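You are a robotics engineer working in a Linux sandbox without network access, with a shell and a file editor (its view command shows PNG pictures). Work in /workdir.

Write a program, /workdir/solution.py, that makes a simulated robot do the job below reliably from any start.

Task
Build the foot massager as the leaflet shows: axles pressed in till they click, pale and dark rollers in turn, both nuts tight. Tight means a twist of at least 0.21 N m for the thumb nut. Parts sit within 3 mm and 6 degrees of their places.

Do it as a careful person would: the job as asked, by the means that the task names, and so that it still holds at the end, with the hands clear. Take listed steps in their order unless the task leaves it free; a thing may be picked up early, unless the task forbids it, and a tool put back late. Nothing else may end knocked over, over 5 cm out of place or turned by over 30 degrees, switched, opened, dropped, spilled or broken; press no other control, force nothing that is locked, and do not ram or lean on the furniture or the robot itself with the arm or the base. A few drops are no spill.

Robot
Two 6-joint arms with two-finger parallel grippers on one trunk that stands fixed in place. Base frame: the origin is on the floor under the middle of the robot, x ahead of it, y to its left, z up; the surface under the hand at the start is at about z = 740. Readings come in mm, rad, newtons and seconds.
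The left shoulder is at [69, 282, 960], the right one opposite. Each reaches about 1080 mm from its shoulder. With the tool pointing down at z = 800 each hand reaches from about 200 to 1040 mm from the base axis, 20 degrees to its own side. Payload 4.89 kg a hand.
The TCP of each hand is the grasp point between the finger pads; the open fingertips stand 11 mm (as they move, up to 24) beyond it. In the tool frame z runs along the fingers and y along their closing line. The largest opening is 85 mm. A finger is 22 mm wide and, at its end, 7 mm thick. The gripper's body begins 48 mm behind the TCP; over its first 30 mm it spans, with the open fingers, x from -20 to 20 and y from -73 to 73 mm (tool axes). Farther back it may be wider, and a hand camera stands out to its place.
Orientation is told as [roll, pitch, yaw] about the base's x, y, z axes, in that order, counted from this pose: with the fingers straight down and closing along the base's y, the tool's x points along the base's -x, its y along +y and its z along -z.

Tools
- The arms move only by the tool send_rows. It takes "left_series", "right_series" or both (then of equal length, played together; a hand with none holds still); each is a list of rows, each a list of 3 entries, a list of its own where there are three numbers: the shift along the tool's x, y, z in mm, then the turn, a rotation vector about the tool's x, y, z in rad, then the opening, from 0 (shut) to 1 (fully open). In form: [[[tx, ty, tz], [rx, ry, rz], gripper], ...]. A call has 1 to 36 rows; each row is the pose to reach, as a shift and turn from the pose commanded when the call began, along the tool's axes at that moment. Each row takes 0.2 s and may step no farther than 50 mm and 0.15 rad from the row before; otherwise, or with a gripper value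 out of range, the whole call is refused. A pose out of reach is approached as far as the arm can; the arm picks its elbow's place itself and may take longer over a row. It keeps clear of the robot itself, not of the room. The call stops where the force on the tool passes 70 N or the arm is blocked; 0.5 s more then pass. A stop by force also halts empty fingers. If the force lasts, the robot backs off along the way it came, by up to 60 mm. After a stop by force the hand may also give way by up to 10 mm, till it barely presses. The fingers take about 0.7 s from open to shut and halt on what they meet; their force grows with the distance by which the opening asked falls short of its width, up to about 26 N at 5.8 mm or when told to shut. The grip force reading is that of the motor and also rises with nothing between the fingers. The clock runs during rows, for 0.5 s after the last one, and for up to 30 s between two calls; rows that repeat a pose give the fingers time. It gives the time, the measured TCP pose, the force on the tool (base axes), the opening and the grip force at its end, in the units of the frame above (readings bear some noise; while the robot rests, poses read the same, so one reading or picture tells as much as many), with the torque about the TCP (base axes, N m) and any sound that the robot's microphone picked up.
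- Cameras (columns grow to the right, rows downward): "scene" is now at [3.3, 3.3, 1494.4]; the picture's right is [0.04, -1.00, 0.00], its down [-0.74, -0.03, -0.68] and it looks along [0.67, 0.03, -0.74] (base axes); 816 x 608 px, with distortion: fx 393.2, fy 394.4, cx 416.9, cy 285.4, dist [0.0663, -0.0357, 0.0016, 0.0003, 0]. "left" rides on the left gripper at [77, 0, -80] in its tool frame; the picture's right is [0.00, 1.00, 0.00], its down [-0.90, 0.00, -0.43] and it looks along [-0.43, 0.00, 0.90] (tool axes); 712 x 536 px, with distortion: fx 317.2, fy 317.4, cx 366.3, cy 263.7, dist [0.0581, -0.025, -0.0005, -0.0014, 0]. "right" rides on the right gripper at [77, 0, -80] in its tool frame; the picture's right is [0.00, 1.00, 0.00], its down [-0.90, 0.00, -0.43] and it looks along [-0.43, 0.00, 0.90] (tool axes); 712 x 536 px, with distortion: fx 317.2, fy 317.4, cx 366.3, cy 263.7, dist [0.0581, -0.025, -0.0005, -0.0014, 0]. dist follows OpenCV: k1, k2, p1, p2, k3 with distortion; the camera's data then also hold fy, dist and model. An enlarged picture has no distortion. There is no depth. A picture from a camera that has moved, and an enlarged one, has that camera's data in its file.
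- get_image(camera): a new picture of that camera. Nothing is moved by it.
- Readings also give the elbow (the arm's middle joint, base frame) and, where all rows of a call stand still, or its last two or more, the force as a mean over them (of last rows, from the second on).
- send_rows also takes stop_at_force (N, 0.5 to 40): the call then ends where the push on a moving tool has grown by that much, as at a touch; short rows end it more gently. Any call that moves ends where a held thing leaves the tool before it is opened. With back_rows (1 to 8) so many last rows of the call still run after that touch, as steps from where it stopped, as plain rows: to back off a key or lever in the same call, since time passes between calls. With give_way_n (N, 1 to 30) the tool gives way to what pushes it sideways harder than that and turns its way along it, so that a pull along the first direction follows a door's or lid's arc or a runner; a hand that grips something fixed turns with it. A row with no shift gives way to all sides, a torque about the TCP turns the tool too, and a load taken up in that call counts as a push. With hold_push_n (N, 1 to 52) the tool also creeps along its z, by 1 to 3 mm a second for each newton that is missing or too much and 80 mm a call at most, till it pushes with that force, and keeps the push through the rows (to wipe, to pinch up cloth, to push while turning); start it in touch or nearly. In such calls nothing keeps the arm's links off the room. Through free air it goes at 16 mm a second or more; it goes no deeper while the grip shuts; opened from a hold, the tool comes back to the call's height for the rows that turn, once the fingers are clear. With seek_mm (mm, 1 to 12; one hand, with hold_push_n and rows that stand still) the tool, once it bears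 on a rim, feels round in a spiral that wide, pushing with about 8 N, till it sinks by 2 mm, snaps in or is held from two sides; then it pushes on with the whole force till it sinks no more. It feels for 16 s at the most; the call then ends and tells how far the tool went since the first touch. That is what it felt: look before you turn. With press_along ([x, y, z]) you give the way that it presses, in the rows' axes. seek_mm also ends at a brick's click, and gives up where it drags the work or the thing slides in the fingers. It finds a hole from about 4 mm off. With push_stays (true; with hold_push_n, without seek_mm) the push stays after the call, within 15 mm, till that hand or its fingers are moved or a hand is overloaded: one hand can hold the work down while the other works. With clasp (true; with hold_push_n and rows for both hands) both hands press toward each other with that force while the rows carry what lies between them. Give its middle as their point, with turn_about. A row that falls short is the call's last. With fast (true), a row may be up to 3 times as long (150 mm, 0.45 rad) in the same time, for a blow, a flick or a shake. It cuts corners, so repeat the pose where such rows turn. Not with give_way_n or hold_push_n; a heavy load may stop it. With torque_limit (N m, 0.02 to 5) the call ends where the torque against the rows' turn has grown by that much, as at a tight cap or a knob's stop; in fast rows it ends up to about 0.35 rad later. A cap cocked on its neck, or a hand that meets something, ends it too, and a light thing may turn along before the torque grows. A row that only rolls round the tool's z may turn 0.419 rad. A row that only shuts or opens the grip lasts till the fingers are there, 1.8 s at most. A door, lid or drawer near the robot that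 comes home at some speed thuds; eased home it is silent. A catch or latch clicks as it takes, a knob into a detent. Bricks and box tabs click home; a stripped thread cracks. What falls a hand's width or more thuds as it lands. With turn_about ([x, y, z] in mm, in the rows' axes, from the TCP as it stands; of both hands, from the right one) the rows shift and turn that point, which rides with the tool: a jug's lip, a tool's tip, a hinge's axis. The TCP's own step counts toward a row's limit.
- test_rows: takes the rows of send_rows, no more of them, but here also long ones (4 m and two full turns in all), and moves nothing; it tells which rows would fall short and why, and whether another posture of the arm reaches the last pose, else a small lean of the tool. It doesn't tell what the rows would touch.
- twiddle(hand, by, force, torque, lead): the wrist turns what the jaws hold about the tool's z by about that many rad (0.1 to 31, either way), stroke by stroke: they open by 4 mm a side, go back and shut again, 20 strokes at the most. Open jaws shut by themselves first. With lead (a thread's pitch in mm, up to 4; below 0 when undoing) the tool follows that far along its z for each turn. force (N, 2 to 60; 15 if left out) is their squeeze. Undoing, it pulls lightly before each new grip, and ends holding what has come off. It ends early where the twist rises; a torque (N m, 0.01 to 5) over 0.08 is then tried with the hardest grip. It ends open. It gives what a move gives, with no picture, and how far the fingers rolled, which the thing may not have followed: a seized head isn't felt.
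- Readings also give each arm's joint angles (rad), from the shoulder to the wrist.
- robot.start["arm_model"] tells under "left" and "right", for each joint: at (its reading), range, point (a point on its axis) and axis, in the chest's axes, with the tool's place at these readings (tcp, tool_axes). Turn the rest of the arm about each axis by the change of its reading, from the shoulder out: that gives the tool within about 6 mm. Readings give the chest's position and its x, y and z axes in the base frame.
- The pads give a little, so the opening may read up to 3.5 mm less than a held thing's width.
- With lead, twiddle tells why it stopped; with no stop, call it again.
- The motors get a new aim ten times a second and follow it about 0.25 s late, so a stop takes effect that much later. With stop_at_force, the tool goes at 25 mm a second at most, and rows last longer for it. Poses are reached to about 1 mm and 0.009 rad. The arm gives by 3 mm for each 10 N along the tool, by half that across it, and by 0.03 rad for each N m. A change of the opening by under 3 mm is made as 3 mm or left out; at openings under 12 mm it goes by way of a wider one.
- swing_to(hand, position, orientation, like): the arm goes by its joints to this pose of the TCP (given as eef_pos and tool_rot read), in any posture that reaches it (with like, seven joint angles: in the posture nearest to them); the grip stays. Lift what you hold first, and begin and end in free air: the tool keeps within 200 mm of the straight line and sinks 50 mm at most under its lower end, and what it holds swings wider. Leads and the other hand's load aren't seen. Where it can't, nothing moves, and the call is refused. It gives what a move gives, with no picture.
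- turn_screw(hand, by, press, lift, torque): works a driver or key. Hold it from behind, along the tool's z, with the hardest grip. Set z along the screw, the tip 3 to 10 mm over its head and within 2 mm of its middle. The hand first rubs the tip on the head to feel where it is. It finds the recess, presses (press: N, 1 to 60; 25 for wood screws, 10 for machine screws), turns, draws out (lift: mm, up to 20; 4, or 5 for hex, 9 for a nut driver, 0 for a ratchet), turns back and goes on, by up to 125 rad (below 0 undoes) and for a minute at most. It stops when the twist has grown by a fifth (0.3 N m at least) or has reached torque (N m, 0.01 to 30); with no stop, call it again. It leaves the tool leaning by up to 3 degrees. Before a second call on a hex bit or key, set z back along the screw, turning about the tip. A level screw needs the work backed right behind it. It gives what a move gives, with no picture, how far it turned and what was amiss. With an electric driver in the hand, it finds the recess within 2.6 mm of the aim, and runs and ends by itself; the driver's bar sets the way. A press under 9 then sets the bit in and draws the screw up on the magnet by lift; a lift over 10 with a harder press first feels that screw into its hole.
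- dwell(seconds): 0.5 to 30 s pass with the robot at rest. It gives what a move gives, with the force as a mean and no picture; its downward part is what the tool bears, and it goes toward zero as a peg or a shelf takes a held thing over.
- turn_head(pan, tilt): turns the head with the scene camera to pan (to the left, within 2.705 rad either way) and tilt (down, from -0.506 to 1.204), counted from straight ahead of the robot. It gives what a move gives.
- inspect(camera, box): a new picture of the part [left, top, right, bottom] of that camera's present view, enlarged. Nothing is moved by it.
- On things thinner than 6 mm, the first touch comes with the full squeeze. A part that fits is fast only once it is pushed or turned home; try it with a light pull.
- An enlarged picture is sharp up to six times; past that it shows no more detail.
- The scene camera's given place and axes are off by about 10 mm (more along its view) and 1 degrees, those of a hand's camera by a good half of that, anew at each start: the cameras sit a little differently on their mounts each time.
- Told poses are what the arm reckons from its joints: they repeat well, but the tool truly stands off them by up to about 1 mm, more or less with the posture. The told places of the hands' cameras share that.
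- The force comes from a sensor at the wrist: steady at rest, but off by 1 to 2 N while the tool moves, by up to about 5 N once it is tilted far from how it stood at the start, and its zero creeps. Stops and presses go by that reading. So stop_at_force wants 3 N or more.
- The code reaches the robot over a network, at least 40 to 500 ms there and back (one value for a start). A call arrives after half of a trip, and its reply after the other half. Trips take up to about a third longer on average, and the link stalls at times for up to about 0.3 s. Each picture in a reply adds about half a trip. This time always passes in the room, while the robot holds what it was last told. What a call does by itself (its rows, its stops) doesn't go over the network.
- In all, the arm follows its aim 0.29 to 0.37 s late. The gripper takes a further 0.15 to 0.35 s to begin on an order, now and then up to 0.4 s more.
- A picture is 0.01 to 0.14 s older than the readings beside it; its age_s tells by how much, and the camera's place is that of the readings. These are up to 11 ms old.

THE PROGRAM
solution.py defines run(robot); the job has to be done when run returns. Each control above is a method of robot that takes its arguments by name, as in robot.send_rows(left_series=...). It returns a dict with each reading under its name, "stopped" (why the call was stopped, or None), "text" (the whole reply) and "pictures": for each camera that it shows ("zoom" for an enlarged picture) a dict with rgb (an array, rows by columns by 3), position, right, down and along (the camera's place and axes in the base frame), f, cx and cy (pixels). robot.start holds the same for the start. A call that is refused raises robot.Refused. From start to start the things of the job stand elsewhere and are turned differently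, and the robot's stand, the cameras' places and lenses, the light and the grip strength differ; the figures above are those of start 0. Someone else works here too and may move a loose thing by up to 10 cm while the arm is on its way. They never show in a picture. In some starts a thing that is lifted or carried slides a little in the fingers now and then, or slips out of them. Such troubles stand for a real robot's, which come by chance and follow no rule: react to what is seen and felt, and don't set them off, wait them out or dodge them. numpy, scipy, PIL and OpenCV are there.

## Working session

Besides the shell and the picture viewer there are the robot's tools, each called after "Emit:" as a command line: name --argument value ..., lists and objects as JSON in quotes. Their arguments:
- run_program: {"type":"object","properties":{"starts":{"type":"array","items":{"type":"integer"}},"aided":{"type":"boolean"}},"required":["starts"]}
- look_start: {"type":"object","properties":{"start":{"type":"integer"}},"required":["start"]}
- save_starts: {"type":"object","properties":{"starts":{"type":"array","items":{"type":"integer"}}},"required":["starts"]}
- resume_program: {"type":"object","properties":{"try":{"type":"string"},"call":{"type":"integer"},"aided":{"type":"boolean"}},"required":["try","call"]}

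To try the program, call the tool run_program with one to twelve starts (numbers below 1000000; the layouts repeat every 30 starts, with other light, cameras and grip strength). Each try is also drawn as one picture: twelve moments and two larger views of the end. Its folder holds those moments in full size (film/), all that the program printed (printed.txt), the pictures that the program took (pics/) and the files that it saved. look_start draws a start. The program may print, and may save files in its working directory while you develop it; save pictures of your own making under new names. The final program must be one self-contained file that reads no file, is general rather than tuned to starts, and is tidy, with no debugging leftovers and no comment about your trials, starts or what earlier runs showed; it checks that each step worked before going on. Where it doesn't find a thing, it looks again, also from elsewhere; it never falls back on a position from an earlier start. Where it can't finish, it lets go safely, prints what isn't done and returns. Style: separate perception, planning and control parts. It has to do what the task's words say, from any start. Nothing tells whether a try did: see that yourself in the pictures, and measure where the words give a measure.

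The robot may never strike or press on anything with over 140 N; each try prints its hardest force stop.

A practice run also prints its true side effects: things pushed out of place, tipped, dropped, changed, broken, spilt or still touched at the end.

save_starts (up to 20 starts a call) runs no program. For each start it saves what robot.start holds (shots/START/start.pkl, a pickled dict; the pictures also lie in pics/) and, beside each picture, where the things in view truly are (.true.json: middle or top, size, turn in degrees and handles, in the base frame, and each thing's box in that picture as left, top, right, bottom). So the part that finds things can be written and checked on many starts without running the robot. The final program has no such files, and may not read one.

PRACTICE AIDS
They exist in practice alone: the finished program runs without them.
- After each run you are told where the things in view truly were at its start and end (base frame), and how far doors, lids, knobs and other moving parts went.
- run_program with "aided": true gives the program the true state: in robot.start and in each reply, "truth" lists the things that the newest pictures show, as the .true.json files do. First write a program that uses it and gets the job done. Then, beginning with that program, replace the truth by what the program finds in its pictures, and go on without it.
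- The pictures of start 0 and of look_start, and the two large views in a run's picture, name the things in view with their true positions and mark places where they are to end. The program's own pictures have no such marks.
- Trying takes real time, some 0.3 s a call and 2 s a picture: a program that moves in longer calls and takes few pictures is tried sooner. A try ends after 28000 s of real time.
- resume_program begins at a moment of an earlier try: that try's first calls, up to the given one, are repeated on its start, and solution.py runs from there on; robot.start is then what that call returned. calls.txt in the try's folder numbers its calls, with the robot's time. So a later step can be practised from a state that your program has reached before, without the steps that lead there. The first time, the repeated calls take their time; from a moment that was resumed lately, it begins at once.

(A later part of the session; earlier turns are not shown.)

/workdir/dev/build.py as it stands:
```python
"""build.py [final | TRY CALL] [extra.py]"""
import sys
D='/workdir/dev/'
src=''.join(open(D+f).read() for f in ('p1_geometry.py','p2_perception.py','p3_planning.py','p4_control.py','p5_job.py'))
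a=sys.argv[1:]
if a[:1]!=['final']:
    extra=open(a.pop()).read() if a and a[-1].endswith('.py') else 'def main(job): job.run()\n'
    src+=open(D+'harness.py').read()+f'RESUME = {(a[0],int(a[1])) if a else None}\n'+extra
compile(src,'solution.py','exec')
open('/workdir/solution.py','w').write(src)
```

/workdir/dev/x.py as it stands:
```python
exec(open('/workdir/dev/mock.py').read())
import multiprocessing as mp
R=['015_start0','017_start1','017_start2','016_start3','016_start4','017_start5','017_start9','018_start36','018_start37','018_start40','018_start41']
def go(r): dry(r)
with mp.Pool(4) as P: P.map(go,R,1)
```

```bash
cd /workdir; cat dev/p3_planning.py
```

```text
# ======================================================================================================
# Planning
# ======================================================================================================

SKY = TABLE + RAIL_HEIGHT + ROD_TOP + NUT.length + 12.0     # over everything but the leaflet
LOW = BOARD + 28.0                                          # the least height at which a part is carried
ROOMY, TIGHT = 10.0, 2.5                                    # gaps round the gripper: all it wants, the least it needs
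STEEPEST = np.radians(57.0)                                 # the tool's largest lean
JAW_MARGIN = 14.0                                           # how much wider than a part the jaws open to take it
APPROACH = 45.0                                             # how far from a grasp the hand stops to look


@dataclass
class Scene:
    """What is known of the table."""
    middle: np.ndarray
    rail: Pose
    ground: Ground = None
    leaflet: np.ndarray = field(default_factory=lambda: np.zeros((0, 3)))   # points on it
    stands: list = field(default_factory=list)      # points on each of the boards' pegs and sockets
    loose: list = field(default_factory=list)       # parts
    built: list = field(default_factory=list)       # seats
    refuted: list = field(default_factory=list)     # parts that a close look didn't find

    def side_of(self, point):
        return LEFT if point[1] > self.middle[1] else RIGHT

    def missing(self, kind):
        return kind.count - sum(thing.kind is kind for thing in self.loose + self.built)

    def stacked(self):
        """The scene as it will be, at the least, once the rollers and sleeves are on."""
        seats = [seat for seat in leaflet_steps() if seat in self.built or seat.kind not in (COVER, NUT)]
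        return replace(self, built=seats)

    def pieces(self, rails):
        """The known things as convex pieces, with or without the rails, on which a part may have come to lie."""
        things = [(self.rail, assembly_shape(self.built))] + [(part.pose, part.kind.shape) for part in self.loose]
        return [pose @ piece for pose, shape in things
                for piece in (shape if rails else Shape(posts=shape.posts)).pieces()]

    def obstacles(self, without=None):
        return np.vstack([self.rail @ assembly_shape(self.built).surface(), self.leaflet, *self.stands]
                         + [part.surface() for part in self.loose if part is not without])

    def allows(self, part):
        """Whether a loose part can be there: on the table, not within anything else, and not sought there in vain."""
        place, spine = part.pose.p, part.pose @ (span(part.kind.length / 2 - 4.0, 4.0)[:, None] * Z)
        posts = self.rail @ np.outer(AXLE_SEATS + ROD_SEATS, X)
        rails = [self.rail] + [other.pose for other in self.loose if other.kind is COVER]
        low = spine[spine[:, 2] < TABLE + RAIL_HEIGHT + 2.0]
        in_rail = any((np.abs(rail.inverse() @ low)[:, :2] < (RAIL_LENGTH / 2, RAIL_WIDTH / 2)).all(1).any()
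                      for rail in rails)
        return (self.ground.contains(place[None])[0] and cdist(spine, self.leaflet).min(initial=np.inf) > 5.7
                and not in_rail and cdist([place[:2]], posts[:, :2]).min() > 8.0
                and all(np.linalg.norm(other.pose.p - place) > 8.0 for other in self.refuted))


class Checker:
    """Tests poses of one hand against the scene as it is now."""

    def __init__(self, scene, side, without=None):
        self.side = side
        self.points = scene.obstacles(without)
        self.tree = cKDTree(self.points)
        self.ground = scene.ground

    def gap(self, tools, opening, limit=ROOMY):
        """The least gap between hand or wrist and the obstacles, up to `limit`; below zero where they meet."""
        low, high = gripper_boxes(opening).transpose(1, 0, 2)[:, :, None]
        least = limit
        for tool in tools:
            local = tool.inverse() @ self.points
            local = local[((local > low.min(0) - limit) & (local < high.max(0) + limit)).all(1)]
            balls = wrist_balls(self.side, tool)
            wrist = min(self.tree.query(balls)[0].min(), balls[:, 2].min() - BOARD) - WRIST_RADIUS
            least = min(np.maximum(low - local, local - high).max(2).min(initial=least), wrist)
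            if least < TIGHT:
                break
        return least

    def passes(self, tool, opening, load, margin=18.0):
        """Whether the hand and its load, given as points in the tool frame, are well clear of everything."""
        return min([self.gap([tool], opening, margin), *self.tree.query(tool @ load)[0]]) >= margin

    def off_the_floor(self, tool, width):
        """The same pose, raised if the fingers would touch the table or a board while they shut to that width."""
        points = tool @ np.vstack(gripper_points(width + JAW_MARGIN) + gripper_points(width))
        return tool.shifted(max(0.0, 1.5 - (points[:, 2] - self.ground.floor(points)).min()) * Z)


def strain(side, tool):
    """How awkward a pose is for the arm; infinite where it can't reach or turn that far."""
    twist = abs(tool_yaw(side, tool) - arm_plane(side, tool)[1])
    if twist > 2.8 or max(overreach(side, tool), overreach(side, tool.backed(APPROACH))) > 0.0:
        return np.inf
    return 0.3 * twist ** 2 + 3.0 * (np.pi - tool.tilt)


def way_out(tool):
    """Poses on the way by which open fingers leave a part, or come to it: along the tool, then upright."""
    clear = tool.backed(APPROACH)
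    return [tool.backed(by) for by in (0.0, 15.0, 30.0)] + [clear.shifted(up * Z) for up in (0.0, 35.0, 70.0)]


def pitch_of(grip):
    """The angle about the closing line between the fingers and a held part; above 0 its top leans to the camera."""
    return float(np.arctan2(grip.axis[0], -grip.axis[2]))


def fits_seat(kind, grip):
    """Whether a part held like this can go to its seat without being taken anew."""
    if kind.slender:
        pad = grip.inverse() @ (fingertip(kind.width) * Z)
        return -STEEPEST < pitch_of(grip) < 0.3 and pad[2] > kind.length / 2 - 45.0
    pitch, offset = {COVER: (0.3, 25.0), NUT: (0.1, 3.0)}.get(kind, (0.3, 7.0))
    return abs(pitch_of(grip)) < pitch and abs(grip.p[0]) < offset


def tipping(kind, grip):
    """The tool's pitch that sets a held part down, as nearly upright as can be, and the part's tilt then."""
    gripper = np.vstack(gripper_points(kind.width + JAW_MARGIN))
    surface, pitch = grip @ kind.shape.surface(), pitch_of(grip)
    tilts = {AXLE: (90,), SLEEVE: (90, 0), COVER: (0,)}.get(kind, (0, 10, 20, 90, 180))
    for tilt in np.radians(tilts):
        for lean in sorted((wrap(pitch - tilt), wrap(pitch + tilt)), key=abs):
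            up = (POINTING_DOWN @ turn(Y * lean))[2]
            if abs(lean) < STEEPEST and (surface @ up).min() - (gripper @ up).min() < 5.0:
                return lean, tilt
    return None


@dataclass
class Grasp:
    part: Part
    side: int
    grip: Pose      # the part in the tool frame
    direct: bool    # whether it leads straight on to the seat
    cost: float

    @property
    def tool(self):
        return self.part.pose @ self.grip.inverse()


def holds(kind, straight):
    """Poses of the tool in a part's frame with the fingertips 6 mm past a point of it: straight on, or all others."""
    if kind is COVER:
        points, rolls = [(x, 0.0, 1.0) for x in (0, 15, -15, 60, -60, 90, -90, 118, -118)], (0.0, np.pi)
    else:
        heights = (kind.length / 2 - 20.0, 20.0, 0.0, -30.0) if kind.slender else (0.5, kind.length / 2 - 4.0)
        points, rolls = [(0.0, 0.0, z) for z in heights], np.arange(24) * np.pi / 12
    pitches = np.radians([0] + [sign * angle for angle in (20, 35, 45, 55, 70, 90, 125, 145, 179) for sign in (1, -1)])
    for point in points:
        for roll in rolls:
            for pitch in pitches:
                if straight == (pitch == 0 and point in points[:3 if kind is COVER else 1]):
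                    axes = turn(Z * roll) @ POINTING_DOWN @ turn(Y * pitch)
                    yield Pose(point, axes).backed(fingertip(kind.width) - 6.0)


def bite(kind, grip):
    """How long a stretch of the part's side lies between the pads."""
    local = grip @ (span(kind.length / 2 - 1.0, 1.0)[:, None] * Z)
    return int(((np.abs(local[:, 0]) < 11.0) & (local[:, 2] < fingertip(kind.width))).sum())


def plan_grasps(scene, part, side, straight, leads_to_seat):
    """The grasps of a loose part that touch nothing else and lead on to its seat or to a better way of lying."""
    kind, checker = part.kind, Checker(scene, side, without=part)
    opening, lying = kind.width + JAW_MARGIN, part.pose.tilt > 1.2
    ends = (np.eye(3), turn(Y * np.pi))[:2 if kind.reversible and lying else 1]
    grasps = []
    for tool in (part.pose @ Pose(R=end) @ hold for hold in holds(kind, straight) for end in ends):
        if np.pi - tool.tilt > STEEPEST or abs(tool.R[2, 1]) > (0.1 if lying else 0.8) or strain(side, tool) == np.inf:
            continue
        height, tool = tool.p[2], checker.off_the_floor(tool, kind.width)
        grip = upright_grip(kind, tool.inverse() @ part.pose)
        depth = 14 if kind is COVER else min(14, bite(kind, grip))
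        if depth < 8:
            continue
        gap = checker.gap(way_out(tool) + [tool.shifted(up * Z) for up in (25, 60)], opening)
        if gap < TIGHT:
            continue
        cost = strain(side, tool) + 0.3 * (tool.p[2] - height) + np.linalg.norm(tool.p - scene.rail.p) / 200
        cost += 14 - depth
        direct = leads_to_seat(side, grip)
        if not direct:
            way_down = tipping(kind, grip)
            if way_down is None:
                continue
            cost += 15.0 + 10.0 * way_down[1] + 0.03 * abs(grip.p[0])
        elif kind is COVER:
            cost += 0.3 * abs(grip.p[0])
        grasps.append(Grasp(part, side, tool.inverse() @ part.pose, direct, cost + ROOMY - gap))
    return grasps


def in_the_way(scene, grasp):
    """The other loose parts that the hand would touch in making a grasp."""
    opening = grasp.part.kind.width + JAW_MARGIN
    return [other for other in scene.loose if other is not grasp.part
            and Checker(replace(scene, loose=[other]), grasp.side).gap(way_out(grasp.tool), opening) < TIGHT]


@dataclass
class Nudge:
    side: int
    start: Pose
    end: Pose
    cost: float


def plan_nudges(scene, part, side):
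    """Strokes of the shut fingertips that push a part, which can't be grasped where it is, toward more room."""
    checker, surface, middle = Checker(scene, side, without=part), part.surface(), part.pose.p
    nudges = []
    for yaw in part.pose.heading + np.arange(8) * np.pi / 4:
        across, ahead = turn(Z * yaw)[:, :2].T
        shifts = np.outer((15.0, 30.0, 45.0), ahead)
        squeezed = checker.tree.query(surface + shifts[:, None])[0].min() < 1.5
        if squeezed or not scene.ground.contains(middle + 2.5 * shifts).all():
            continue
        behind = middle + (((surface - middle) @ ahead).min() - 18.0) * ahead - 4.0 * Z
        for sense, lean, aside in lattice((0.0, np.pi), span(0.7, 0.35), span(7.0, 7.0)):
            axes = turn(Z * (yaw + sense)) @ POINTING_DOWN @ turn(Y * lean)
            start = checker.off_the_floor(Pose(behind + aside * across, axes).backed(fingertip(0.0)), 0.0)
            stroke = [start.shifted(shift) for shift in 1.25 * shifts]
            if checker.gap(way_out(start) + stroke + way_out(stroke[-1]), 0.0) >= TIGHT:
                cost = strain(side, start) + 0.2 * abs(aside) + 3.0 * (1 - abs(ahead @ part.pose.axis))
                cost -= np.linalg.norm(middle + shifts[-1] - scene.rail.p) / 10
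                nudges.append(Nudge(side, start, stroke[-1], cost))
    return [nudge for nudge in nudges if nudge.cost < np.inf]


def too_close(scene, cover, side):
    """Whether the drilled rail lies where the stack of rollers will leave no room for a hand to take it."""
    checker = Checker(replace(scene.stacked(), loose=[]), side)
    gaps = [checker.gap(way_out(cover.pose @ hold), RAIL_WIDTH + JAW_MARGIN) for hold in holds(COVER, straight=True)]
    return max(gaps) < 5.0


def upright_grip(kind, grip):
    """The same grip; of a part whose ends are alike, the end toward the palm counts as its top."""
    return grip @ Pose(R=turn(Y * np.pi)) if kind.reversible and grip.axis[2] > 0 else grip


def plan_set_down(scene, side, kind, grip, near, taker):
    """Poses of the tool that leave a held part on bare table where the hand `taker` gets it easily, best first."""
    lean, tilt = tipping(kind, grip) or (0.0, np.pi)
    checker, room = Checker(scene.stacked(), side), scene.ground.room
    surface = grip @ kind.shape.surface()
    beside = cKDTree(checker.points[checker.points[:, 2] < SKY][:, :2])
    spots = scene.middle[:2] + lattice(np.arange(-220.0, 240.0, 10.0), span(600.0, 10.0))
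    stretch = cdist(spots, [shoulder(side)[:2], shoulder(taker)[:2]]).max(1)
    spots = spots[(np.minimum(room(spots), beside.query(spots)[0]) > kind.width / 2 + 20.0) & (stretch < 830.0)]
    wish = np.linalg.norm(spots - near.p[:2], axis=1) + 3.0 * np.maximum(0.0, 110.0 - beside.query(spots)[0])
    wish += 2.0 * np.maximum(0.0, 70.0 - room(spots)) * (kind is not COVER)
    plans = []
    for index in np.argsort(wish):
        for yaw in tool_yaw(side, near) + (span(0.3, 0.1) if kind is COVER else np.arange(12) * np.pi / 6):
            axes = turn(Z * yaw) @ POINTING_DOWN @ turn(Y * lean)
            tool = Pose([*(spots[index] - (axes @ grip.p)[:2]), TABLE - (surface @ axes[2]).min()], axes)
            footprint = tool @ surface
            if room(footprint).min() < 10.0 or beside.query(footprint[:, :2])[0].min() < 10.0:
                continue
            tool = checker.off_the_floor(tool, kind.width)
            again = Pose((tool @ grip).p + 18.0 * Z, turn(Z * yaw) @ POINTING_DOWN)
            cost = wish[index] / 30 + strain(side, tool) - 4.0 * side * (tool @ grip).axis[1]
            cost += 4.0 * abs(yaw - tool_yaw(side, near)) * (kind is COVER)
            if cost < np.inf and checker.gap(way_out(tool) + [again], kind.width + JAW_MARGIN) > 6.0:
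                plans.append((cost, tool))
        if len(plans) > 20:
            break
    return [tool for _, tool in sorted(plans, key=lambda plan: plan[0])]


def seating_pose(seat, rail, grip, axes):
    """The tool's pose with the held part in its seat, turned as little as possible from the given axes."""
    axes = swing(axes @ grip.axis, rail.axis) @ axes
    if seat.kind is COVER:
        axes = turn(Z * wrap(2 * (rail.heading - Pose(R=axes @ grip.R).heading)) / 2) @ axes
    return Pose((rail @ seat.pose).p - axes @ grip.p, axes)


def viewing_pose(seat, seated):
    """A pose over the seat from which the camera sees past the held part to where it goes."""
    level = unit(seated.R[:, 1] * (1, 1, 0))
    if seat.kind is COVER:
        return seated.shifted((seat.stroke + 25.0) * Z - 75.0 * np.sign(level[0]) * level)
    toward_camera = unit(seated.R[:, 0] * (1, 1, 0))
    return seated.shifted((seat.stroke + 28.0) * Z - (15.0 if seat.kind.slender else 28.0) * toward_camera)


@dataclass
class Placement:
    seated: Pose
    short: float    # how far over its seat the part has to be let go, for the hand's sake
    cost: float


def plan_placements(scene, side, seat, grip):
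    """The ways to bring a held part into its seat, best first."""
    kind, checker = seat.kind, Checker(scene, side)
    opening = kind.width + 8.0
    along = scene.rail.heading + np.arange(2 if kind is COVER else 24) * np.pi / (1 if kind is COVER else 12)
    plans = []
    for yaw in along:
        seated = seating_pose(seat, scene.rail, grip, turn(Z * yaw) @ POINTING_DOWN @ turn(Y * pitch_of(grip)))
        if strain(side, seated) == np.inf or overreach(side, seated.shifted((seat.stroke + 8.0) * Z)) > -3.0:
            continue
        gap, short = checker.gap([viewing_pose(seat, seated)], opening), None
        for lift in np.arange(seat.stroke + 10.0, -4.0, -4.0).clip(0.0):
            here = checker.gap([seated.shifted(lift * Z)], opening)
            if min(gap, here) < TIGHT:
                break
            gap, short = min(gap, here), lift
        if short is None or short > (seat.stroke - 25.0 if kind in (PALE, DARK) else 0.0):
            continue
        gap = min(gap, checker.gap(way_out(seated.shifted(short * Z)), opening))
        if gap >= TIGHT:
            skew = abs(seated.R[:, 1] @ scene.rail.R[:, 0])
            plans.append(Placement(seated, short, strain(side, seated) + 0.3 * short + ROOMY - gap + 4.0 * skew ** 2))
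    return sorted(plans, key=lambda plan: plan.cost)


def seat_test(scene, seat):
    """A function that tells whether a hand can bring a part, held in some grip, into the seat."""
    known = {}

    def leads_to_seat(side, grip):
        key = (side, round(10 * pitch_of(grip)), *np.round(grip.p / 4))
        if key not in known:
            known[key] = fits_seat(seat.kind, grip) and bool(plan_placements(scene, side, seat, grip))
        return known[key]

    return leads_to_seat


def steadying_poses(rail, side):
    """Grips across the end of the drilled rail on a hand's own side, leaning away from the other hand."""
    outward, yaw = side * rail.R[:, 0], rail.heading + np.pi * (side == LEFT)
    pad = rail @ (side * 112.0, 0.0, COVER_TOP - RAIL_HEIGHT / 2)
    return [Pose(pad, tool_axes(yaw, -np.cos(lean) * Z - np.sin(lean) * outward)).backed(fingertip(RAIL_WIDTH) - 6.0)
            for lean in (0.3, 0.15, 0.0)]


def turning_pose(rail, seat, height, yaw):
    """The tool's pose for turning a nut whose middle is at that height."""
    middle = rail @ seat.pose
    return Pose((*middle.p[:2], max(height, middle.p[2])), tool_axes(yaw)).backed(fingertip(NUT.width) - 7.0)


def line(side, start, end, step=45.0, angle=0.14):
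    """Poses from one to another, no farther apart than a row may step."""
    first, last = tool_yaw(side, start), tool_yaw(side, end)
    tilt = turn_vector(swing(start.axis, end.axis))
    count = int(np.ceil(max(np.linalg.norm(end.p - start.p) / step,
                            (abs(last - first) + 1.6 * np.linalg.norm(tilt)) / angle, 1.0)))
    return [Pose(start.p + t * (end.p - start.p), tool_axes(first + t * (last - first), turn(t * tilt) @ start.axis))
            for t in np.arange(1, count + 1) / count]


def route(scene, side, start, goal, opening, load):
    """Corners of a way up and across to a place over the goal. `load` is what is held, as points in the tool frame.

    An empty hand goes over everything. A load is carried no higher than need be, so that it can't fall far.
    """
    checker, floor = Checker(scene, side), LOW if len(load) else SKY
    bulk = np.vstack(gripper_points(0.0) + gripper_points(FULL_OPENING) + [load])
    way = [start] + line(side, start, Pose([*goal.p[:2], start.p[2]], goal.R), step=25.0)
    needed = []
    for tool in way:
        hang = -min((bulk @ tool.R[2]).min(), wrist_balls(side, tool)[:, 2].min() - tool.p[2] - WRIST_RADIUS)
        heights = np.arange(floor, SKY + 110.0, 12.0) + hang
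        blocked = [not checker.passes(tool.at_height(z), opening, load) for z in heights[:-1]]
        needed.append(heights[np.flatnonzero([True] + blocked)[-1]])
    needed[-1] = max(needed[-1], goal.p[2])
    corners, height = [], start.p[2]
    for index, tool in enumerate(way[:-1]):
        if max(needed[index:index + 2]) > height + 1.0:
            corners += [tool.at_height(height)] if index else []
            height = max(needed[index:index + 4]) if len(load) else max(needed)
            corners.append(tool.at_height(height))
    return corners + [goal.at_height(height)]


def calibration_poses(middle):
    return [Pose(middle + (x, 0.0, z), tool_axes(yaw, turn(Y * pitch) @ -Z)) for x, z, yaw, pitch in
            ((40, 210, 0.0, 0.0), (0, 210, 1.2, 0.0), (0, 230, 0.0, 0.35), (0, 210, -1.2, 0.0))]


def survey_poses(middle, side, wide):
    """Where a hand looks from to see its half of the table; a wide survey adds the far corners."""
    places = [(40, 130, 280, 0.0), (160, 300, 290, 0.0), (130, 450, 270, -0.9), (10, 440, 270, 0.0)]
    if wide:
        places += [(-90, 400, 260, 0.0), (-70, 90, 260, 0.0), (60, 0, 280, -1.3), (250, 420, 300, 0.0)]
    return [Pose(middle + (x, side * y, z), tool_axes(side * yaw)) for x, y, z, yaw in places]


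def parking_pose(middle, side):
    return Pose((450.0, middle[1] + side * 480.0, 1050.0), tool_axes(0.0))
```

```bash
cd /workdir; cat dev/p4_control.py; cat dev/harness.py
```

```text
# ======================================================================================================
# Control
# ======================================================================================================

THREAD_PITCH = 1.25


class Setback(Exception):
    """A step went otherwise than planned."""


class Arm:
    """One arm with its gripper and camera.

    Rows count from the pose last commanded, which the robot doesn't tell. `aim` follows it by dead reckoning
    and is drawn toward `tool`, the pose in which the latest picture was taken.
    """

    def __init__(self, robot, side):
        self.robot, self.side = robot, side
        self.name = "left" if side == LEFT else "right"
        self.reply = robot.start
        self.opening = FULL_OPENING
        self.held = None            # a Part whose pose is in the tool frame
        self.sounds = ""
        self.correction = Pose()
        self.mounts = []
        self.reset_aim()

    def reading(self, name):
        return np.array(self.reply[f"{self.name}_{name}"])

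    def measured(self):
        axes = Rotation.from_euler("xyz", self.reading("tool_rot")).as_matrix() @ POINTING_DOWN
        return Pose(self.reading("eef_pos"), axes)

    def reset_aim(self):
        self.aim = self.tool = self.measured()
        self.sightings = 1

    def load(self):
        return self.held.surface() if self.held else np.zeros((0, 3))

    # ------------------------------------------------------------------------------------------ pictures

    def view_of(self, picture):
        """A picture of this hand's camera as a view with the gripper masked."""
        view = View(picture, self.correction)
        mount = self.measured().inverse() @ view.told
        self.mounts.append(np.r_[mount.p, turn_vector(mount.R)])
        mount = np.median(self.mounts, axis=0)
        self.tool = view.told @ Pose(mount[:3], turn(mount[3:])).inverse()
        view.cover(self.tool @ box for box in gripper_points(float(self.reading("width")))[:9])
        return view

    def look(self):
        view = self.view_of(self.robot.get_image(camera=self.name)["pictures"][self.name])
        self.sightings += 1
        shift, twist = self.tool.p - self.aim.p, turn_vector(self.tool.R @ self.aim.R.T)
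        gain = 1.0 if np.linalg.norm(shift) > 1.5 else 0.5
        self.aim = Pose(self.aim.p + gain * shift, turn(max(1 / self.sightings, 0.15) * twist) @ self.aim.R)
        return view

    def look_closely(self, view, points):
        """An enlarged picture of the part of the present view that shows the points."""
        pixels = view.project(points)
        size = np.minimum(view.size, view.size * max(((np.ptp(pixels, axis=0) + 16) / view.size).max(), 1 / 5))
        corner = np.clip((pixels.min(0) + pixels.max(0) - size) / 2, 0, view.size - size)
        box = [int(value) for value in (*corner, *(corner + size))]
        return self.view_of(self.robot.inspect(camera=self.name, box=box)["pictures"]["zoom"])

    # --------------------------------------------------------------------------------------------- moves

    def _rows(self, poses):
        steps = [self.aim.inverse() @ pose for pose in poses]
        return {f"{self.name}_series": [[step.p.tolist(), turn_vector(step.R).tolist(), self.opening / FULL_OPENING]
                                        for step in steps]}

    def _path(self, corners, step=45.0):
        poses = [self.aim]
        for corner in corners:
            for pose in line(self.side, poses[-1], corner, step) + [corner]:
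                poses += line(self.side, poses[-1], within_reach(self.side, pose), step + 4.0, 0.148)
        return poses[1:]

    def _order(self, control, **arguments):
        """Calls one of the robot's controls. Returns why it stopped early, or None."""
        try:
            self.reply = getattr(self.robot, control)(**arguments)
        except self.robot.Refused as refusal:
            self.reply = self.robot.dwell(seconds=0.5)
            self.reset_aim()
            raise Setback(str(refusal)) from refusal
        self.sounds += str(self.reply.get("heard", ""))
        return self.reply["stopped"]

    def _follow(self, poses, **options):
        """Sends poses in as few calls as may be. Returns why the robot stopped early, or None."""
        while poses:
            turned = np.cumsum([np.linalg.norm(turn_vector(a.R.T @ b.R)) for a, b in zip([self.aim] + poses, poses)])
            count = min(36, int((turned < 2.9).sum()))
            stop = self._order("send_rows", **self._rows(poses[:count]), **options)
            if stop:
                return stop
            self.aim, poses = poses[count - 1], poses[count:]
        return None

    def check_hold(self):
        if self.held and self.opening == 0 and abs(self.reading("width") - self.held.kind.width) > 4.0:
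            name, self.held = self.held.kind.name, None
            raise Setback(f"the {name} is not in the hand")

    def reaches(self, *corners):
        path = self._path(corners, step=150.0)
        return "every row is in reach" in self.robot.test_rows(**self._rows(path[::-(1 + len(path) // 20)][::-1]))

    def move(self, *corners):
        """Goes through free air."""
        if not corners:
            return
        stop = self._follow(self._path(corners))
        if stop or np.linalg.norm(self.measured().p - self.aim.p) > 8.0:
            self.reset_aim()
            self.check_hold()
            raise Setback(f"the {self.name} hand was held up: {stop or 'out of reach'}")
        self.check_hold()

    def feel(self, goal, force=6.0, step=5.0):
        """Goes slowly straight to a pose and stops at a touch. Returns how far short of it the hand is."""
        start = self.aim
        stop = self._follow(self._path([goal], step), stop_at_force=force)
        if stop:
            way = unit(goal.p - start.p)
            self.aim = goal.shifted(way * ((self.measured().p - goal.p) @ way))
            if "as much as was asked" not in stop:
                self.reset_aim()
                self.set_jaws(self.opening)
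        self.check_hold()
        return float(np.linalg.norm(goal.p - self.aim.p)) if stop else 0.0

    def set_jaws(self, opening):
        self.opening = min(opening, FULL_OPENING)
        if self._follow([self.aim]):
            self.reset_aim()

    def let_go(self):
        """Opens the jaws a little and draws them off what they were round."""
        self.held = None
        self.set_jaws(max(self.opening, float(self.reading("width")) + 9.0))
        self.move(self.aim.backed(APPROACH))

    def seek(self):
        """Feels round in a small spiral until the held part sinks into place."""
        self._order("send_rows", **self._rows([self.aim] * 3), hold_push_n=8.0, seek_mm=3.0)
        self.reset_aim()
        self.check_hold()

    def twiddle(self, torque):
        """Screws the nut between the jaws down by two strokes; they end open. Returns whether the twist stopped it."""
        self.held = None
        stop = self._order("twiddle", hand=self.name, by=4.9, force=15.0, torque=torque, lead=THREAD_PITCH)
        self.reset_aim()
        self.opening = float(self.reading("width"))
        return bool(stop)

    def resists(self, torque):
        """Whether what is between the jaws bears that twist within a small turn."""
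        self.set_jaws(0.0)
        stop = self._follow([self.aim @ Pose(R=turn(Z * a)) for a in np.arange(1, 16) * 0.02], torque_limit=torque)
        self.reset_aim()
        return "torque grew" in (stop or "")


# ---------------------------------------------------------------- development harness (not in the final file)
import pickle, os, time, traceback, functools
np.set_printoptions(precision=2, suppress=True, linewidth=200)
class Stop(Exception): pass
LOG = None
def log(*a):
    print(*a, file=LOG, flush=True)
class Spy:
    def __init__(s, robot, n=0):
        s._r, s.n, s.start, s.Refused, s.t = robot, n, robot.start, robot.Refused, 0
    def __getattr__(s, name):
        f = getattr(s._r, name)
        def call(**k):
            r = f(**k); s.n += 1
            h = 'left' if 'left_series' in k or k.get('hand') == 'left' else 'right'
            if 'time' in r:
                s.t = r['time']
                opts = {a: b for a, b in k.items() if 'series' not in a and a != 'hand'}
                extra = {a: b for a, b in r.items() if not any(w in a for w in ('left', 'right', 'chest', 'head', 'text', 'time', 'stopped', 'pictures'))}
                log(f"  #{s.n} {s.t} {name[:4]} {h[0]} n{len(k.get(h + '_series', []))}", opts or '', r[h + '_eef_pos'], r[h + '_tool_rot'], 'F', r[h + '_wrist_force'], 'M', r[h + '_moment'][2], 'w', r[h + '_width'], r[h + '_gripper_force'],
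                    (r['stopped'] or '').replace('the force on the tool changed by as much as was asked; the commanded pose now lies on the row\'s line, as far along as the tool got', 'TOUCH'), extra or '')
            elif name == 'test_rows' and 'every row is in reach' not in r: log(f'  #{s.n} test', r['text'][:150])
            return r
        return call
def _spy_fn(name, fmt):
    f = globals()[name]
    def g(*a, **k):
        t = time.process_time(); r = f(*a, **k); log(f'    {name} {time.process_time() - t:.1f}s', fmt(r, *a, **k)); return r
    globals()[name] = g
def _dp(a, b): return f"d{a.p - b.p} r{turn_vector(a.R @ b.R.T) * 1000}" if a is not None else 'None'
_spy_fn('confirm_part', lambda r, part, view: f'{part.kind.name} {part.pose.p} t{np.degrees(part.pose.tilt):.0f} ' + _dp(r, part.pose))
_spy_fn('locate_held', lambda r, kind, grip, tool, views: f's{r.support:.2f} v{r.seen:.2f} ' + _dp(tool.inverse() @ r.pose, grip) + f' grip {(tool.inverse() @ r.pose).p}')
_spy_fn('track_assembly', lambda r, built, pose, views: _dp(r, pose) + (f' at {r.p}' if r else ''))
_spy_fn('find_parts', lambda r, kind, searches, up, n, poss: f'{kind.name} up={up} want {n}: ' + str([(p.pose.p.round().tolist(), round(np.degrees(p.pose.tilt))) for p in r]))
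_spy_fn('calibrate', lambda r, *a: f'{r[0].p} {r[2]:.2f}')
_spy_fn('plan_placements', lambda r, *a: ' '.join(f'({tool_yaw(a[1], p.seated):.2f} {p.short:.0f} {p.cost:.1f})' for p in r[:3]))
_spy_fn('seated_match', lambda m, seat, built, rail, views: f'{seat} s{m.support:.2f} v{m.seen:.2f} c{colour_share(seat.kind, m.pose, views):.2f} d{m.pose.p - (rail @ seat.pose).p}')
_spy_fn('track_level', lambda m, shape, pose, views, along, across, twist: f'{along:.0f} s{m.support:.2f} v{m.seen:.2f}')
_spy_fn('find_rail', lambda m, shape, views: f's{m.support:.2f} v{m.seen:.2f} {m.pose.p}')
_look = Arm.look
def _look2(s):
    a = s.aim; v = _look(s); log(f'  #{s.robot.n} look', _dp(s.tool, a)); SHOTS.append((s.robot.n, v.told.p, s.tool.p, s.tool.R)); return v
SHOTS = []
Arm.look = _look2
_init = Setback.__init__
def _init2(s, *a): log('!! SETBACK', *a); _init(s, *a)
Setback.__init__ = _init2
KIND_BY_NAME = {k.name: k for k in KINDS + (COVER,)}
class _P(pickle.Pickler):
    def persistent_id(s, o):
        if isinstance(o, Kind): return ('kind', o.name)
        if isinstance(o, Spy): return ('robot', '')
        if isinstance(o, type) and globals().get(o.__name__) is o and o.__module__ == Pose.__module__: return ('class', o.__name__)
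class _U(pickle.Unpickler):
    robot = None
    def persistent_load(s, pid): return KIND_BY_NAME[pid[1]] if pid[0] == 'kind' else globals()[pid[1]] if pid[0] == 'class' else s.robot
def checkpoint(job):
    os.makedirs('state', exist_ok=True)
    with open(f'state/{job.robot.n}.pkl', 'wb') as f: _P(f).dump(job)
def restore(path, robot=None):
    u = _U(open(path, 'rb')); u.robot = robot; return u.load()
_kt = Job.keep_trying
def _kt2(s, step, remedy=None):
    def wrap_(f):
        def g():
            try: f()
            except (ValueError, cv2.error): log('!! ERROR', traceback.format_exc()); raise
        return f and g
    return _kt(s, wrap_(step), wrap_(remedy))
Job.keep_trying = _kt2
_fill = Job.fill
def _fill2(s, seat):
    log(f'== {seat} (call {s.robot.n}, t {s.robot.t})'); checkpoint(s); return _fill(s, seat)
Job.fill = _fill2
_recover = Job.recover
def _recover2(s, seat):
    log(f'== recover {seat} (call {s.robot.n}, t {s.robot.t})'); checkpoint(s); return _recover(s, seat)
Job.recover = _recover2
_tighten = Job.tighten
def _tighten2(s, seat):
    log(f'== tighten {seat} (call {s.robot.n}, t {s.robot.t})'); checkpoint(s); return _tighten(s, seat)
Job.tighten = _tighten2
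def run(robot):
    global LOG
    LOG = open('log.txt', 'w')
    if RESUME:
        spy = Spy(robot, RESUME[1]); job = restore(f'/workdir/runs/{RESUME[0]}/state/{RESUME[1]}.pkl', spy)
    else:
        spy = Spy(robot); job = Job(spy)
    try:
        main(job)
    except Stop:
        checkpoint(job); print('stopped at call', spy.n)
    except Exception:
        checkpoint(job); log(traceback.format_exc()); print(traceback.format_exc()[-300:], 'call', spy.n)
    import resource; log('== END rss', resource.getrusage(0).ru_maxrss // 1024, 'cpu', time.process_time())
```

```bash
cd /workdir; cat dev/p5_job.py
```

```text
# ======================================================================================================
# The job
# ======================================================================================================

ATTEMPTS = 10
TIGHTENING_TORQUE, PROOF_TORQUE = 0.32, 0.27    # N m; a nut counts as tight from 0.21


class Job:
    def __init__(self, robot):
        self.robot = robot
        self.arms = {side: Arm(robot, side) for side in (RIGHT, LEFT)}
        self.first_views = [arm.view_of(robot.start["pictures"][arm.name]) for arm in self.arms.values()]
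        self.scene = None
        self.working = None     # the arm whose turn it is
        self.out = set()        # the sides whose arms are out over the table
        self.secured = set()    # axles that have clicked and nuts that are tight
        self.setbacks = 0       # in the present step
        self.dice = np.random.default_rng(0)

    def ranked(self, plans):
        """Plans with the cheapest first; after setbacks chance has a say, so that another way gets its turn."""
        return sorted(plans, key=lambda plan: plan.cost + min(self.setbacks, 4) * self.dice.random())

    # ------------------------------------------------------------------------------------- getting about

    def take_turn(self, side):
        """Gives the table to one arm; the other one parks."""
        if -side in self.out:
            self.park(self.arms[-side])
        self.out.add(side)
        self.working = self.arms[side]
        return self.working

    def park(self, arm):
        self.travel(arm, parking_pose(self.scene.middle, arm.side), FULL_OPENING)
        self.out.discard(arm.side)

    def way_to(self, arm, goal):
        opening = arm.held.kind.width if arm.held else FULL_OPENING
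        return route(self.scene, arm.side, arm.aim, goal, opening, arm.load())

    def travel(self, arm, goal, opening=None):
        """Up, across, and carefully down to a pose; the jaws change on the way across."""
        corners = self.way_to(arm, goal)
        if arm.held:
            corners.insert(0, arm.aim.shifted(np.clip(corners[0].p[2] - arm.aim.p[2], 0.0, 14.0) * Z))
        if opening is not None and opening != arm.opening:
            arm.move(*corners[:-1])
            corners, arm.opening = corners[-1:], opening
        arm.move(*corners)
        if arm.aim.p[2] > goal.p[2] + 1.0 and arm.feel(goal) > 0.0:
            raise Setback("something was in the hand's way")

    def can_travel(self, arm, goal, *further):
        return arm.reaches(*self.way_to(arm, goal), goal, *further)

    # ------------------------------------------------------------------------------------ looking around

    def find_rails(self):
        """Rough poses of the rod rail and the drilled rail, seen from where the hands start or from elsewhere."""
        shapes = (ROD_RAIL, DRILLED_RAIL)
        views, self.first_views = self.first_views, []
        matches = [find_rail(shape, views) for shape in shapes]
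        for side, x, y in ((RIGHT, 600.0, -60.0), (RIGHT, 720.0, -140.0), (LEFT, 600.0, 120.0), (LEFT, 720.0, 200.0)):
            if min(match.support for match in matches) > 0.7:
                break
            for arm, goal in ((self.arms[-side], parking_pose(np.zeros(3), -side)),
                              (self.arms[side], Pose((x, y, 1080.0), tool_axes(0.0)))):
                arm.move(arm.aim.at_height(goal.p[2]), goal)
            views = [self.arms[side].look()]
            matches = [max(match, find_rail(shape, views), key=lambda m: m.support)
                       for shape, match in zip(shapes, matches)]
        if min(match.support for match in matches) < 0.5:
            raise Setback("the rails are not to be seen")
        return [match.pose for match in matches]

    def get_bearings(self):
        """Finds the rails, measures on them how each camera sits, and finds the loose parts."""
        rail, cover = self.find_rails()
        rail = rail if rail.R[1, 0] > 0 else rail @ Pose(R=turn(Z * np.pi))
        middle = np.array([*(rail.p + cover.p)[:2] / 2, TABLE])
        self.scene = scene = Scene(middle, rail)
        self.out, views = {LEFT, RIGHT}, {}
        for side in (RIGHT, LEFT):
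            arm, sights = self.take_turn(side), []
            for pose in calibration_poses(middle):
                self.travel(arm, pose)
                sights.append(arm.look())
            for _ in range(2):
                correction, (scene.rail, cover), misfit = calibrate(
                    sights, [(ROD_RAIL, ROD_RAIL_HOLES, scene.rail), (DRILLED_RAIL, DRILLED_RAIL_HOLES, cover)])
            if misfit > 0.6:
                raise Setback(f"the {arm.name} camera's pictures of the rails disagree")
            arm.correction = correction
            views[side] = self.photograph(side, wide=False)
        scene.loose = [Part(COVER, cover.shifted(-RAIL_HEIGHT / 2 * Z))]
        scene.leaflet = find_leaflet([(shots[0], shots[k]) for shots in views.values() for k in (1, 3)])
        scene.ground = Ground(middle, sum(views.values(), []))
        self.find_loose(views)
        scene.stands = [STANDS[part.kind].surface() + (*part.pose.p[:2], BOARD)
                        for part in scene.loose if part.kind in STANDS and part.pose.tilt < 0.1]

    def photograph(self, side, wide):
        """Views of one half of the table; after setbacks they are taken from somewhat other places."""
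        arm, views = self.take_turn(side), []
        middle = self.scene.middle + min(self.setbacks, 4) * self.dice.uniform((-12, -12, -5), (12, 12, 5))
        for pose in survey_poses(middle, side, wide):
            self.travel(arm, pose, FULL_OPENING)
            views.append(arm.look())
        return views

    def find_loose(self, views):
        """Adds to the scene those of the missing parts that show in each side's views."""
        scene, all_views = self.scene, sum(views.values(), [])
        for view in all_views:
            view.colour_map(None)
            view.cover(scene.pieces(rails=False))
        if scene.missing(COVER):
            match = find_rail(DRILLED_RAIL, all_views)
            if match.support > 0.6:
                scene.loose.append(Part(COVER, match.pose.shifted(-RAIL_HEIGHT / 2 * Z)))
        spots = scene.middle[:2] + lattice(np.arange(-260.0, 440.0, 2.0), span(680.0, 2.0))
        spots, y = spots[scene.ground.contains(spots)], scene.middle[1]
        searches = [(shots, spots[side * (spots[:, 1] - y) > -40.0]) for side, shots in views.items()]
        for upright, kind in product((True, False), KINDS):
            if scene.missing(kind):
                wanted = scene.missing(kind)
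                scene.loose += find_parts(kind, searches, upright and kind is not NUT, wanted, scene.allows)
        for view in all_views:
            view.cover(scene.pieces(rails=True))
        for side, shots in views.items():
            scene.ground.update(shots, (y, y + 700.0 * side))

    def take_stock(self, seat):
        """Looks the table over anew, ever more widely, until every part is accounted for."""
        scene, first = self.scene, self.working.side
        for side, wide in ((first, False), (-first, False), (-first, True), (first, True)):
            views = self.photograph(side, wide)
            seated = self.check_seat(seat, views[0])
            scene.loose = [part for part in scene.loose
                           if part.kind is not COVER and scene.side_of(part.pose.p) != side]
            self.find_loose({side: views})
            if seated and seat not in scene.built and scene.missing(seat.kind):
                scene.built.append(seat)
            if not any(scene.missing(kind) for kind in (*KINDS, COVER)):
                return
        scene.refuted.clear()

    def check_seat(self, seat, view):
        """Finds the assembly again, and returns the pose of the part in that seat, or None if it is empty."""
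        scene = self.scene
        others = [other for other in scene.built if other != seat]
        rail = track_assembly(others + [seat], scene.rail, [view]) or track_assembly(others, scene.rail, [view])
        scene.rail = rail or scene.rail
        return find_seated(seat, others, scene.rail, [view])

    # ------------------------------------------------------------------------------------ handling parts

    def choose_grasp(self, scene, parts, leads_to_seat):
        """The best grasp in reach of any of these parts, or None; the arm at work goes on if it can."""
        grasps = []
        for straight in (True, False):
            for part, side in product(parts, self.arms):
                for grasp in plan_grasps(scene, part, side, straight, leads_to_seat):
                    grasp.cost += 5.0 * (side != self.working.side) + 6.0 * (side != scene.side_of(part.pose.p))
                    grasps.append(grasp)
            for grasp in self.ranked(grasp for grasp in grasps if grasp.direct or not straight)[:25]:
                if self.can_travel(self.take_turn(grasp.side), grasp.tool.backed(APPROACH), grasp.tool):
                    return grasp
        return None

    def pick(self, grasp):
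        """Takes a loose part, after a last look at it."""
        arm, part, kind = self.working, grasp.part, grasp.part.kind
        self.travel(arm, grasp.tool.backed(APPROACH), kind.width + JAW_MARGIN)
        seen = confirm_part(part, arm.look())
        if seen is None:
            self.scene.loose.remove(part)
            self.scene.refuted.append(part)
            raise Setback(f"the {kind.name} is no longer where it was")
        part.pose = seen
        tool = Checker(self.scene, arm.side).off_the_floor(grasp.tool, kind.width)
        arm.move(tool.backed(APPROACH - 15.0))
        if arm.feel(tool) > 3.0:
            raise Setback(f"the fingers met something on their way to the {kind.name}")
        arm.set_jaws(0.0)
        self.scene.loose.remove(part)
        grip = upright_grip(kind, arm.aim.inverse() @ part.pose)
        arm.held = Part(kind, Pose(grip.p * (1, 0, 1), swing(grip.axis, unit(grip.axis * (1, 0, 1))) @ grip.R))
        arm.check_hold()

    def set_down(self, arm, taker):
        """Leaves the held part on bare table, as nearly upright as the grip allows; failing that, where it is."""
        kind, grip = arm.held.kind, arm.held.pose
        plans = plan_set_down(self.scene, arm.side, kind, grip, arm.aim, taker)[:12]
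        tool = next((tool for tool in plans if self.can_travel(arm, tool.shifted(12.0 * Z), tool)), None)
        if tool is None:
            tool = arm.aim.shifted((TABLE - (arm.aim @ arm.load())[:, 2].min()) * Z)
        else:
            self.travel(arm, tool.shifted(12.0 * Z))
        arm.feel(tool.shifted(-1.5 * Z), force=4.0, step=2.5)
        pose = arm.aim @ grip
        if kind is not COVER:
            pose = resting_pose(kind, Pose(pose.p, swing(Z, Z if pose.tilt < 0.45 else pose.axis)))
        arm.let_go()
        self.scene.loose.append(Part(kind, pose.shifted((TABLE - (pose @ kind.shape.surface())[:, 2].min()) * Z)))

    def lay_aside(self, part):
        """Moves a loose part to a free place on the table, if it can be taken."""
        kind = part.kind
        grasp = self.choose_grasp(self.scene, [part], lambda _, grip: not kind.slender and fits_seat(kind, grip))
        if grasp:
            self.pick(grasp)
            self.set_down(self.working, self.working.side)

    def make_room(self):
        """Lays the drilled rail aside if it would be hard to get at later."""
        for part in list(self.scene.loose):
            if part.kind is COVER and too_close(self.scene, part, self.working.side):
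                self.lay_aside(part)

    def nudge(self, parts):
        """Pushes one of these parts a little way with the shut fingertips."""
        plans = [plan for part, side in product(parts, self.arms) for plan in plan_nudges(self.scene, part, side)]
        for plan in self.ranked(plans)[:12]:
            arm = self.take_turn(plan.side)
            if self.can_travel(arm, plan.start.backed(APPROACH), plan.start, plan.end):
                self.travel(arm, plan.start.backed(APPROACH), 0.0)
                if arm.feel(plan.start) < 3.0:
                    arm.feel(plan.end, force=5.0)
                arm.move(arm.aim.backed(APPROACH))
                return

    def fetch(self, seat):
        """Picks up a loose part for a seat. If it is hemmed in, other parts are laid aside or it is pushed clear."""
        scene, leads_to_seat = self.scene, seat_test(self.scene, seat)
        parts = [part for part in scene.loose if part.kind is seat.kind]
        if not parts:
            raise Setback(f"no {seat.kind.name} is to be seen")
        grasp = self.choose_grasp(scene, parts, leads_to_seat)
        if grasp is None and (wish := self.choose_grasp(replace(scene, loose=[]), parts, leads_to_seat)):
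            for other in in_the_way(scene, wish):
                self.lay_aside(other)
            grasp = self.choose_grasp(scene, [wish.part], leads_to_seat)
        if grasp is None:
            self.nudge(parts)
            raise Setback(f"the {seat.kind.name} can't be taken where it lay")
        self.pick(grasp)

    def measure(self, seat):
        """Measures the held part and the assembly in the same pictures."""
        arm, scene, held = self.working, self.scene, self.working.held
        views = [arm.look()]
        if seat.kind is not COVER:
            mouth = scene.rail @ (seat.pose.p + (seat.stroke - seat.kind.length / 2) * Z)
            around = mouth + lattice((-14.0, 14.0), (-14.0, 14.0), [0.0])
            views.append(arm.look_closely(views[0], np.vstack([arm.tool @ held.surface(), around])))
        match = locate_held(held.kind, held.pose, arm.tool, views)
        if match.support < 0.4:
            raise Setback(f"the {held.kind.name} doesn't sit in the hand as it should")
        held.pose = arm.tool.inverse() @ match.pose
        for view in views:
            view.cover(match.pose @ piece for piece in held.kind.shape.pieces())
        rail = track_assembly(scene.built, scene.rail, views)
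        if rail is None:
            raise Setback("the rod rail is not where it was")
        scene.rail = rail

    def line_up(self, seat):
        """Brings the held part over its seat, in line with it. Returns the seated pose to command, and the plan."""
        arm, scene = self.working, self.scene
        plan, tolerance = None, {AXLE: 0.009, SLEEVE: 0.009, COVER: (0.012, 0.012, 0.005)}.get(seat.kind, 0.03)
        for leeway in (1.0, 1.2, 1.5, 2.0, 2.5):
            if not fits_seat(seat.kind, arm.held.pose):
                raise Setback(f"the {seat.kind.name} has shifted in the fingers")
            if plan is None:
                plans = self.ranked(plan_placements(scene, arm.side, seat, arm.held.pose))[:8]
                plan = next((p for p in plans if self.can_travel(arm, viewing_pose(seat, p.seated), p.seated)), None)
                if plan is None:
                    raise Setback(f"the hand can't get at the place of the {seat}")
                self.travel(arm, viewing_pose(seat, plan.seated))
            self.measure(seat)
            wanted = seating_pose(seat, scene.rail, arm.held.pose, arm.tool.R)
            error = turn_vector(wanted.R @ arm.tool.R.T)
            strayed = np.linalg.norm(wanted.p - plan.seated.p) > 20.0 or np.linalg.norm(error) > 0.15
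            if strayed or overreach(arm.side, wanted.shifted((seat.stroke + 8.0) * Z)) > 0.5:
                plan = None
            elif (np.abs(error) / leeway > tolerance).any():
                arm.move(viewing_pose(seat, Pose(wanted.p, turn(error) @ arm.aim.R)))
            else:
                foot = arm.held.pose @ (-seat.kind.length / 2 * Z)
                return Pose(wanted @ foot - arm.tool.R @ foot, arm.aim.R), plan
        raise Setback(f"the {seat.kind.name} won't line up")

    def insert(self, seat):
        """Puts the held part into its seat and lets it go. An axle is pressed in, a nut started on its thread."""
        arm, kind = self.working, seat.kind
        for _ in range(3):
            seated, plan = self.line_up(seat)
            start = seated.shifted((seat.stroke + 8.0) * Z)
            arm.move(*([start.at_height(arm.aim.p[2])] if kind is COVER else []), start)
            arm.sounds = ""
            arm.feel(seated.shifted((plan.short or -3.0) * Z), force=7.0, step=2.5 if seat.stroke < 35.0 else 5.0)
            deep_enough = seated.p[2] + plan.short + (10.5 if kind is NUT else 4.0)
            if arm.aim.p[2] > deep_enough and kind in (AXLE, SLEEVE, COVER):
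                arm.seek()
            if arm.aim.p[2] <= deep_enough:
                break
            arm.move(arm.aim.at_height(start.p[2]))
        else:
            raise Setback(f"the {seat} won't go in")
        if kind is AXLE:
            arm.feel(arm.aim.at_height(seated.p[2] - 16.0), force=30.0, step=2.0)
            if "snap" in arm.sounds:
                self.secured.add(seat)
        elif kind is NUT:
            arm.twiddle(torque=0.06)
        arm.let_go()

    def fill(self, seat):
        """Puts a part into a seat. One that lies wrong, or is for the other hand, goes by way of the table."""
        for _ in range(5):
            self.fetch(seat)
            arm, leads_to_seat = self.working, seat_test(self.scene, seat)
            if leads_to_seat(arm.side, arm.held.pose):
                self.insert(seat)
                if not self.check_seat(seat, arm.look()):
                    raise Setback(f"the {seat} doesn't show in its place")
                self.scene.built.append(seat)
                return
            plain_grip = next(holds(seat.kind, straight=True)).inverse()
            self.set_down(arm, arm.side if leads_to_seat(arm.side, plain_grip) else -arm.side)
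        raise Setback(f"the {seat.kind.name} can't be taken the right way")

    # ---------------------------------------------------------------------------------- making parts fast

    def press_home(self, seat):
        """Presses on an axle that wasn't heard to click, with the shut fingertips and twice the force it takes."""
        arm, rail = self.working, self.scene.rail
        top = Pose(rail @ (seat.x, 0.0, AXLE_TOP), tool_axes(rail.heading + np.pi * (arm.side == LEFT)))
        top = top.backed(fingertip(0.0))
        self.travel(arm, top.backed(25.0), 0.0)
        arm.sounds = ""
        arm.feel(top.backed(-25.0), force=40.0, step=2.0)
        flush = abs(arm.measured().p[2] - top.p[2]) < 2.0
        arm.move(top.backed(25.0))
        if "snap" not in arm.sounds and not flush:
            raise Setback(f"the {seat} doesn't click")

    def steady_frame(self, arm, seat):
        """Takes hold of the drilled rail's end, so that the frame can't turn along with the far nut."""
        def best_hold():
            checker = Checker(self.scene, arm.side)
            return max(steadying_poses(self.scene.rail, arm.side),
                       key=lambda tool: (strain(arm.side, tool) < np.inf, checker.gap(way_out(tool), opening, 5.0)))

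        opening = RAIL_WIDTH + JAW_MARGIN
        for _ in range(3):
            self.travel(arm, best_hold().backed(APPROACH), opening)
            self.check_seat(seat, arm.look())
            if np.linalg.norm(best_hold().backed(APPROACH).p - arm.aim.p) < 5.0:
                break
        hold = best_hold()
        arm.move(hold.backed(APPROACH - 10.0))
        if arm.feel(hold) > 3.0:
            raise Setback("the fingers met something on their way to the frame")
        arm.set_jaws(0.0)
        if abs(arm.reading("width") - RAIL_WIDTH) > 4.0:
            raise Setback("the frame is not in the hand")

    def tighten(self, seat):
        """One hand steadies the frame while the other screws a nut down, and then tries its twist."""
        side = LEFT if seat.x > 0 else RIGHT
        self.steady_frame(self.take_turn(-side), seat)
        arm = self.working = self.arms[side]
        self.out.add(side)
        scene, yaw = self.scene, self.scene.rail.heading + np.pi * (side == LEFT)
        self.travel(arm, turning_pose(scene.rail, seat, 0.0, yaw).backed(APPROACH), NUT.width + JAW_MARGIN)
        nut = self.check_seat(seat, arm.look())
        if nut is None:
            scene.built.remove(seat)
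            raise Setback(f"the {seat} is not on its rod")
        grip = turning_pose(scene.rail, seat, nut.p[2], yaw)
        arm.move(grip.backed(25.0))
        if arm.feel(grip) > 3.0:
            raise Setback(f"the fingers met something on their way to the {seat}")
        for _ in range(12):
            if arm.twiddle(TIGHTENING_TORQUE):
                break
            middle = arm.aim.backed(7.0 - fingertip(NUT.width)).p[2]
            arm.move(turning_pose(scene.rail, seat, middle, tool_yaw(side, arm.aim)))
        tight = arm.resists(PROOF_TORQUE)
        arm.let_go()
        nut = self.check_seat(seat, arm.look())
        self.arms[-side].let_go()
        if not tight or nut is None or (scene.rail.inverse() @ nut.p)[2] > seat.z + 2.5:
            raise Setback(f"the {seat} is not tight")

    # ----------------------------------------------------------------------------------- the whole task

    def is_done(self, seat):
        return seat in (self.secured if seat.kind in (AXLE, NUT) else self.scene.built if self.scene else ())

    def complete(self, seat):
        if seat not in self.scene.built:
            self.fill(seat)
        if not self.is_done(seat):
            (self.press_home if seat.kind is AXLE else self.tighten)(seat)
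            self.secured.add(seat)

    def free_hands(self):
        """Puts down or lets go whatever the hands have, and draws them back."""
        for arm in (self.arms[side] for side in self.out):
            if arm.held:
                self.set_down(arm, arm.side)
            elif arm.aim.p[2] < SKY + 20.0:
                arm.let_go()

    def recover(self, seat):
        self.free_hands()
        self.take_stock(seat)

    def withdraw(self):
        self.free_hands()
        for side in list(self.out):
            self.park(self.arms[side])

    def keep_trying(self, step, remedy=None):
        """Runs a step until it works, with a remedy after each setback. Returns whether it did."""
        for attempt in range(ATTEMPTS):
            self.setbacks = attempt
            try:
                if attempt and remedy:
                    remedy()
                step()
                return True
            except (Setback, self.robot.Refused, ValueError, cv2.error) as setback:     # or an unusable picture
                print(f"Setback: {setback}.")
        return False

    def run(self):
        seats = leaflet_steps()
        cover = next(seat for seat in seats if seat.kind is COVER)
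        if self.keep_trying(self.get_bearings):
            self.keep_trying(self.make_room, partial(self.recover, cover))
            for seat in seats:
                if not self.keep_trying(partial(self.complete, seat), partial(self.recover, seat)):
                    break
        undone = [str(seat) for seat in seats if not self.is_done(seat)]
        if not self.keep_trying(self.withdraw):
            undone.append("drawing the hands clear")
        print(f"Not done: {', '.join(undone)}." if undone else "The foot massager is built and both nuts are tight.")


def run(robot):
    Job(robot).run()
```

```bash
cd /workdir; mkdir -p dev/bak3; cp dev/p[1-5]*.py dev/bak3/; python3 dev/build.py; ps aux | grep -c x.py
```

```text
1
```

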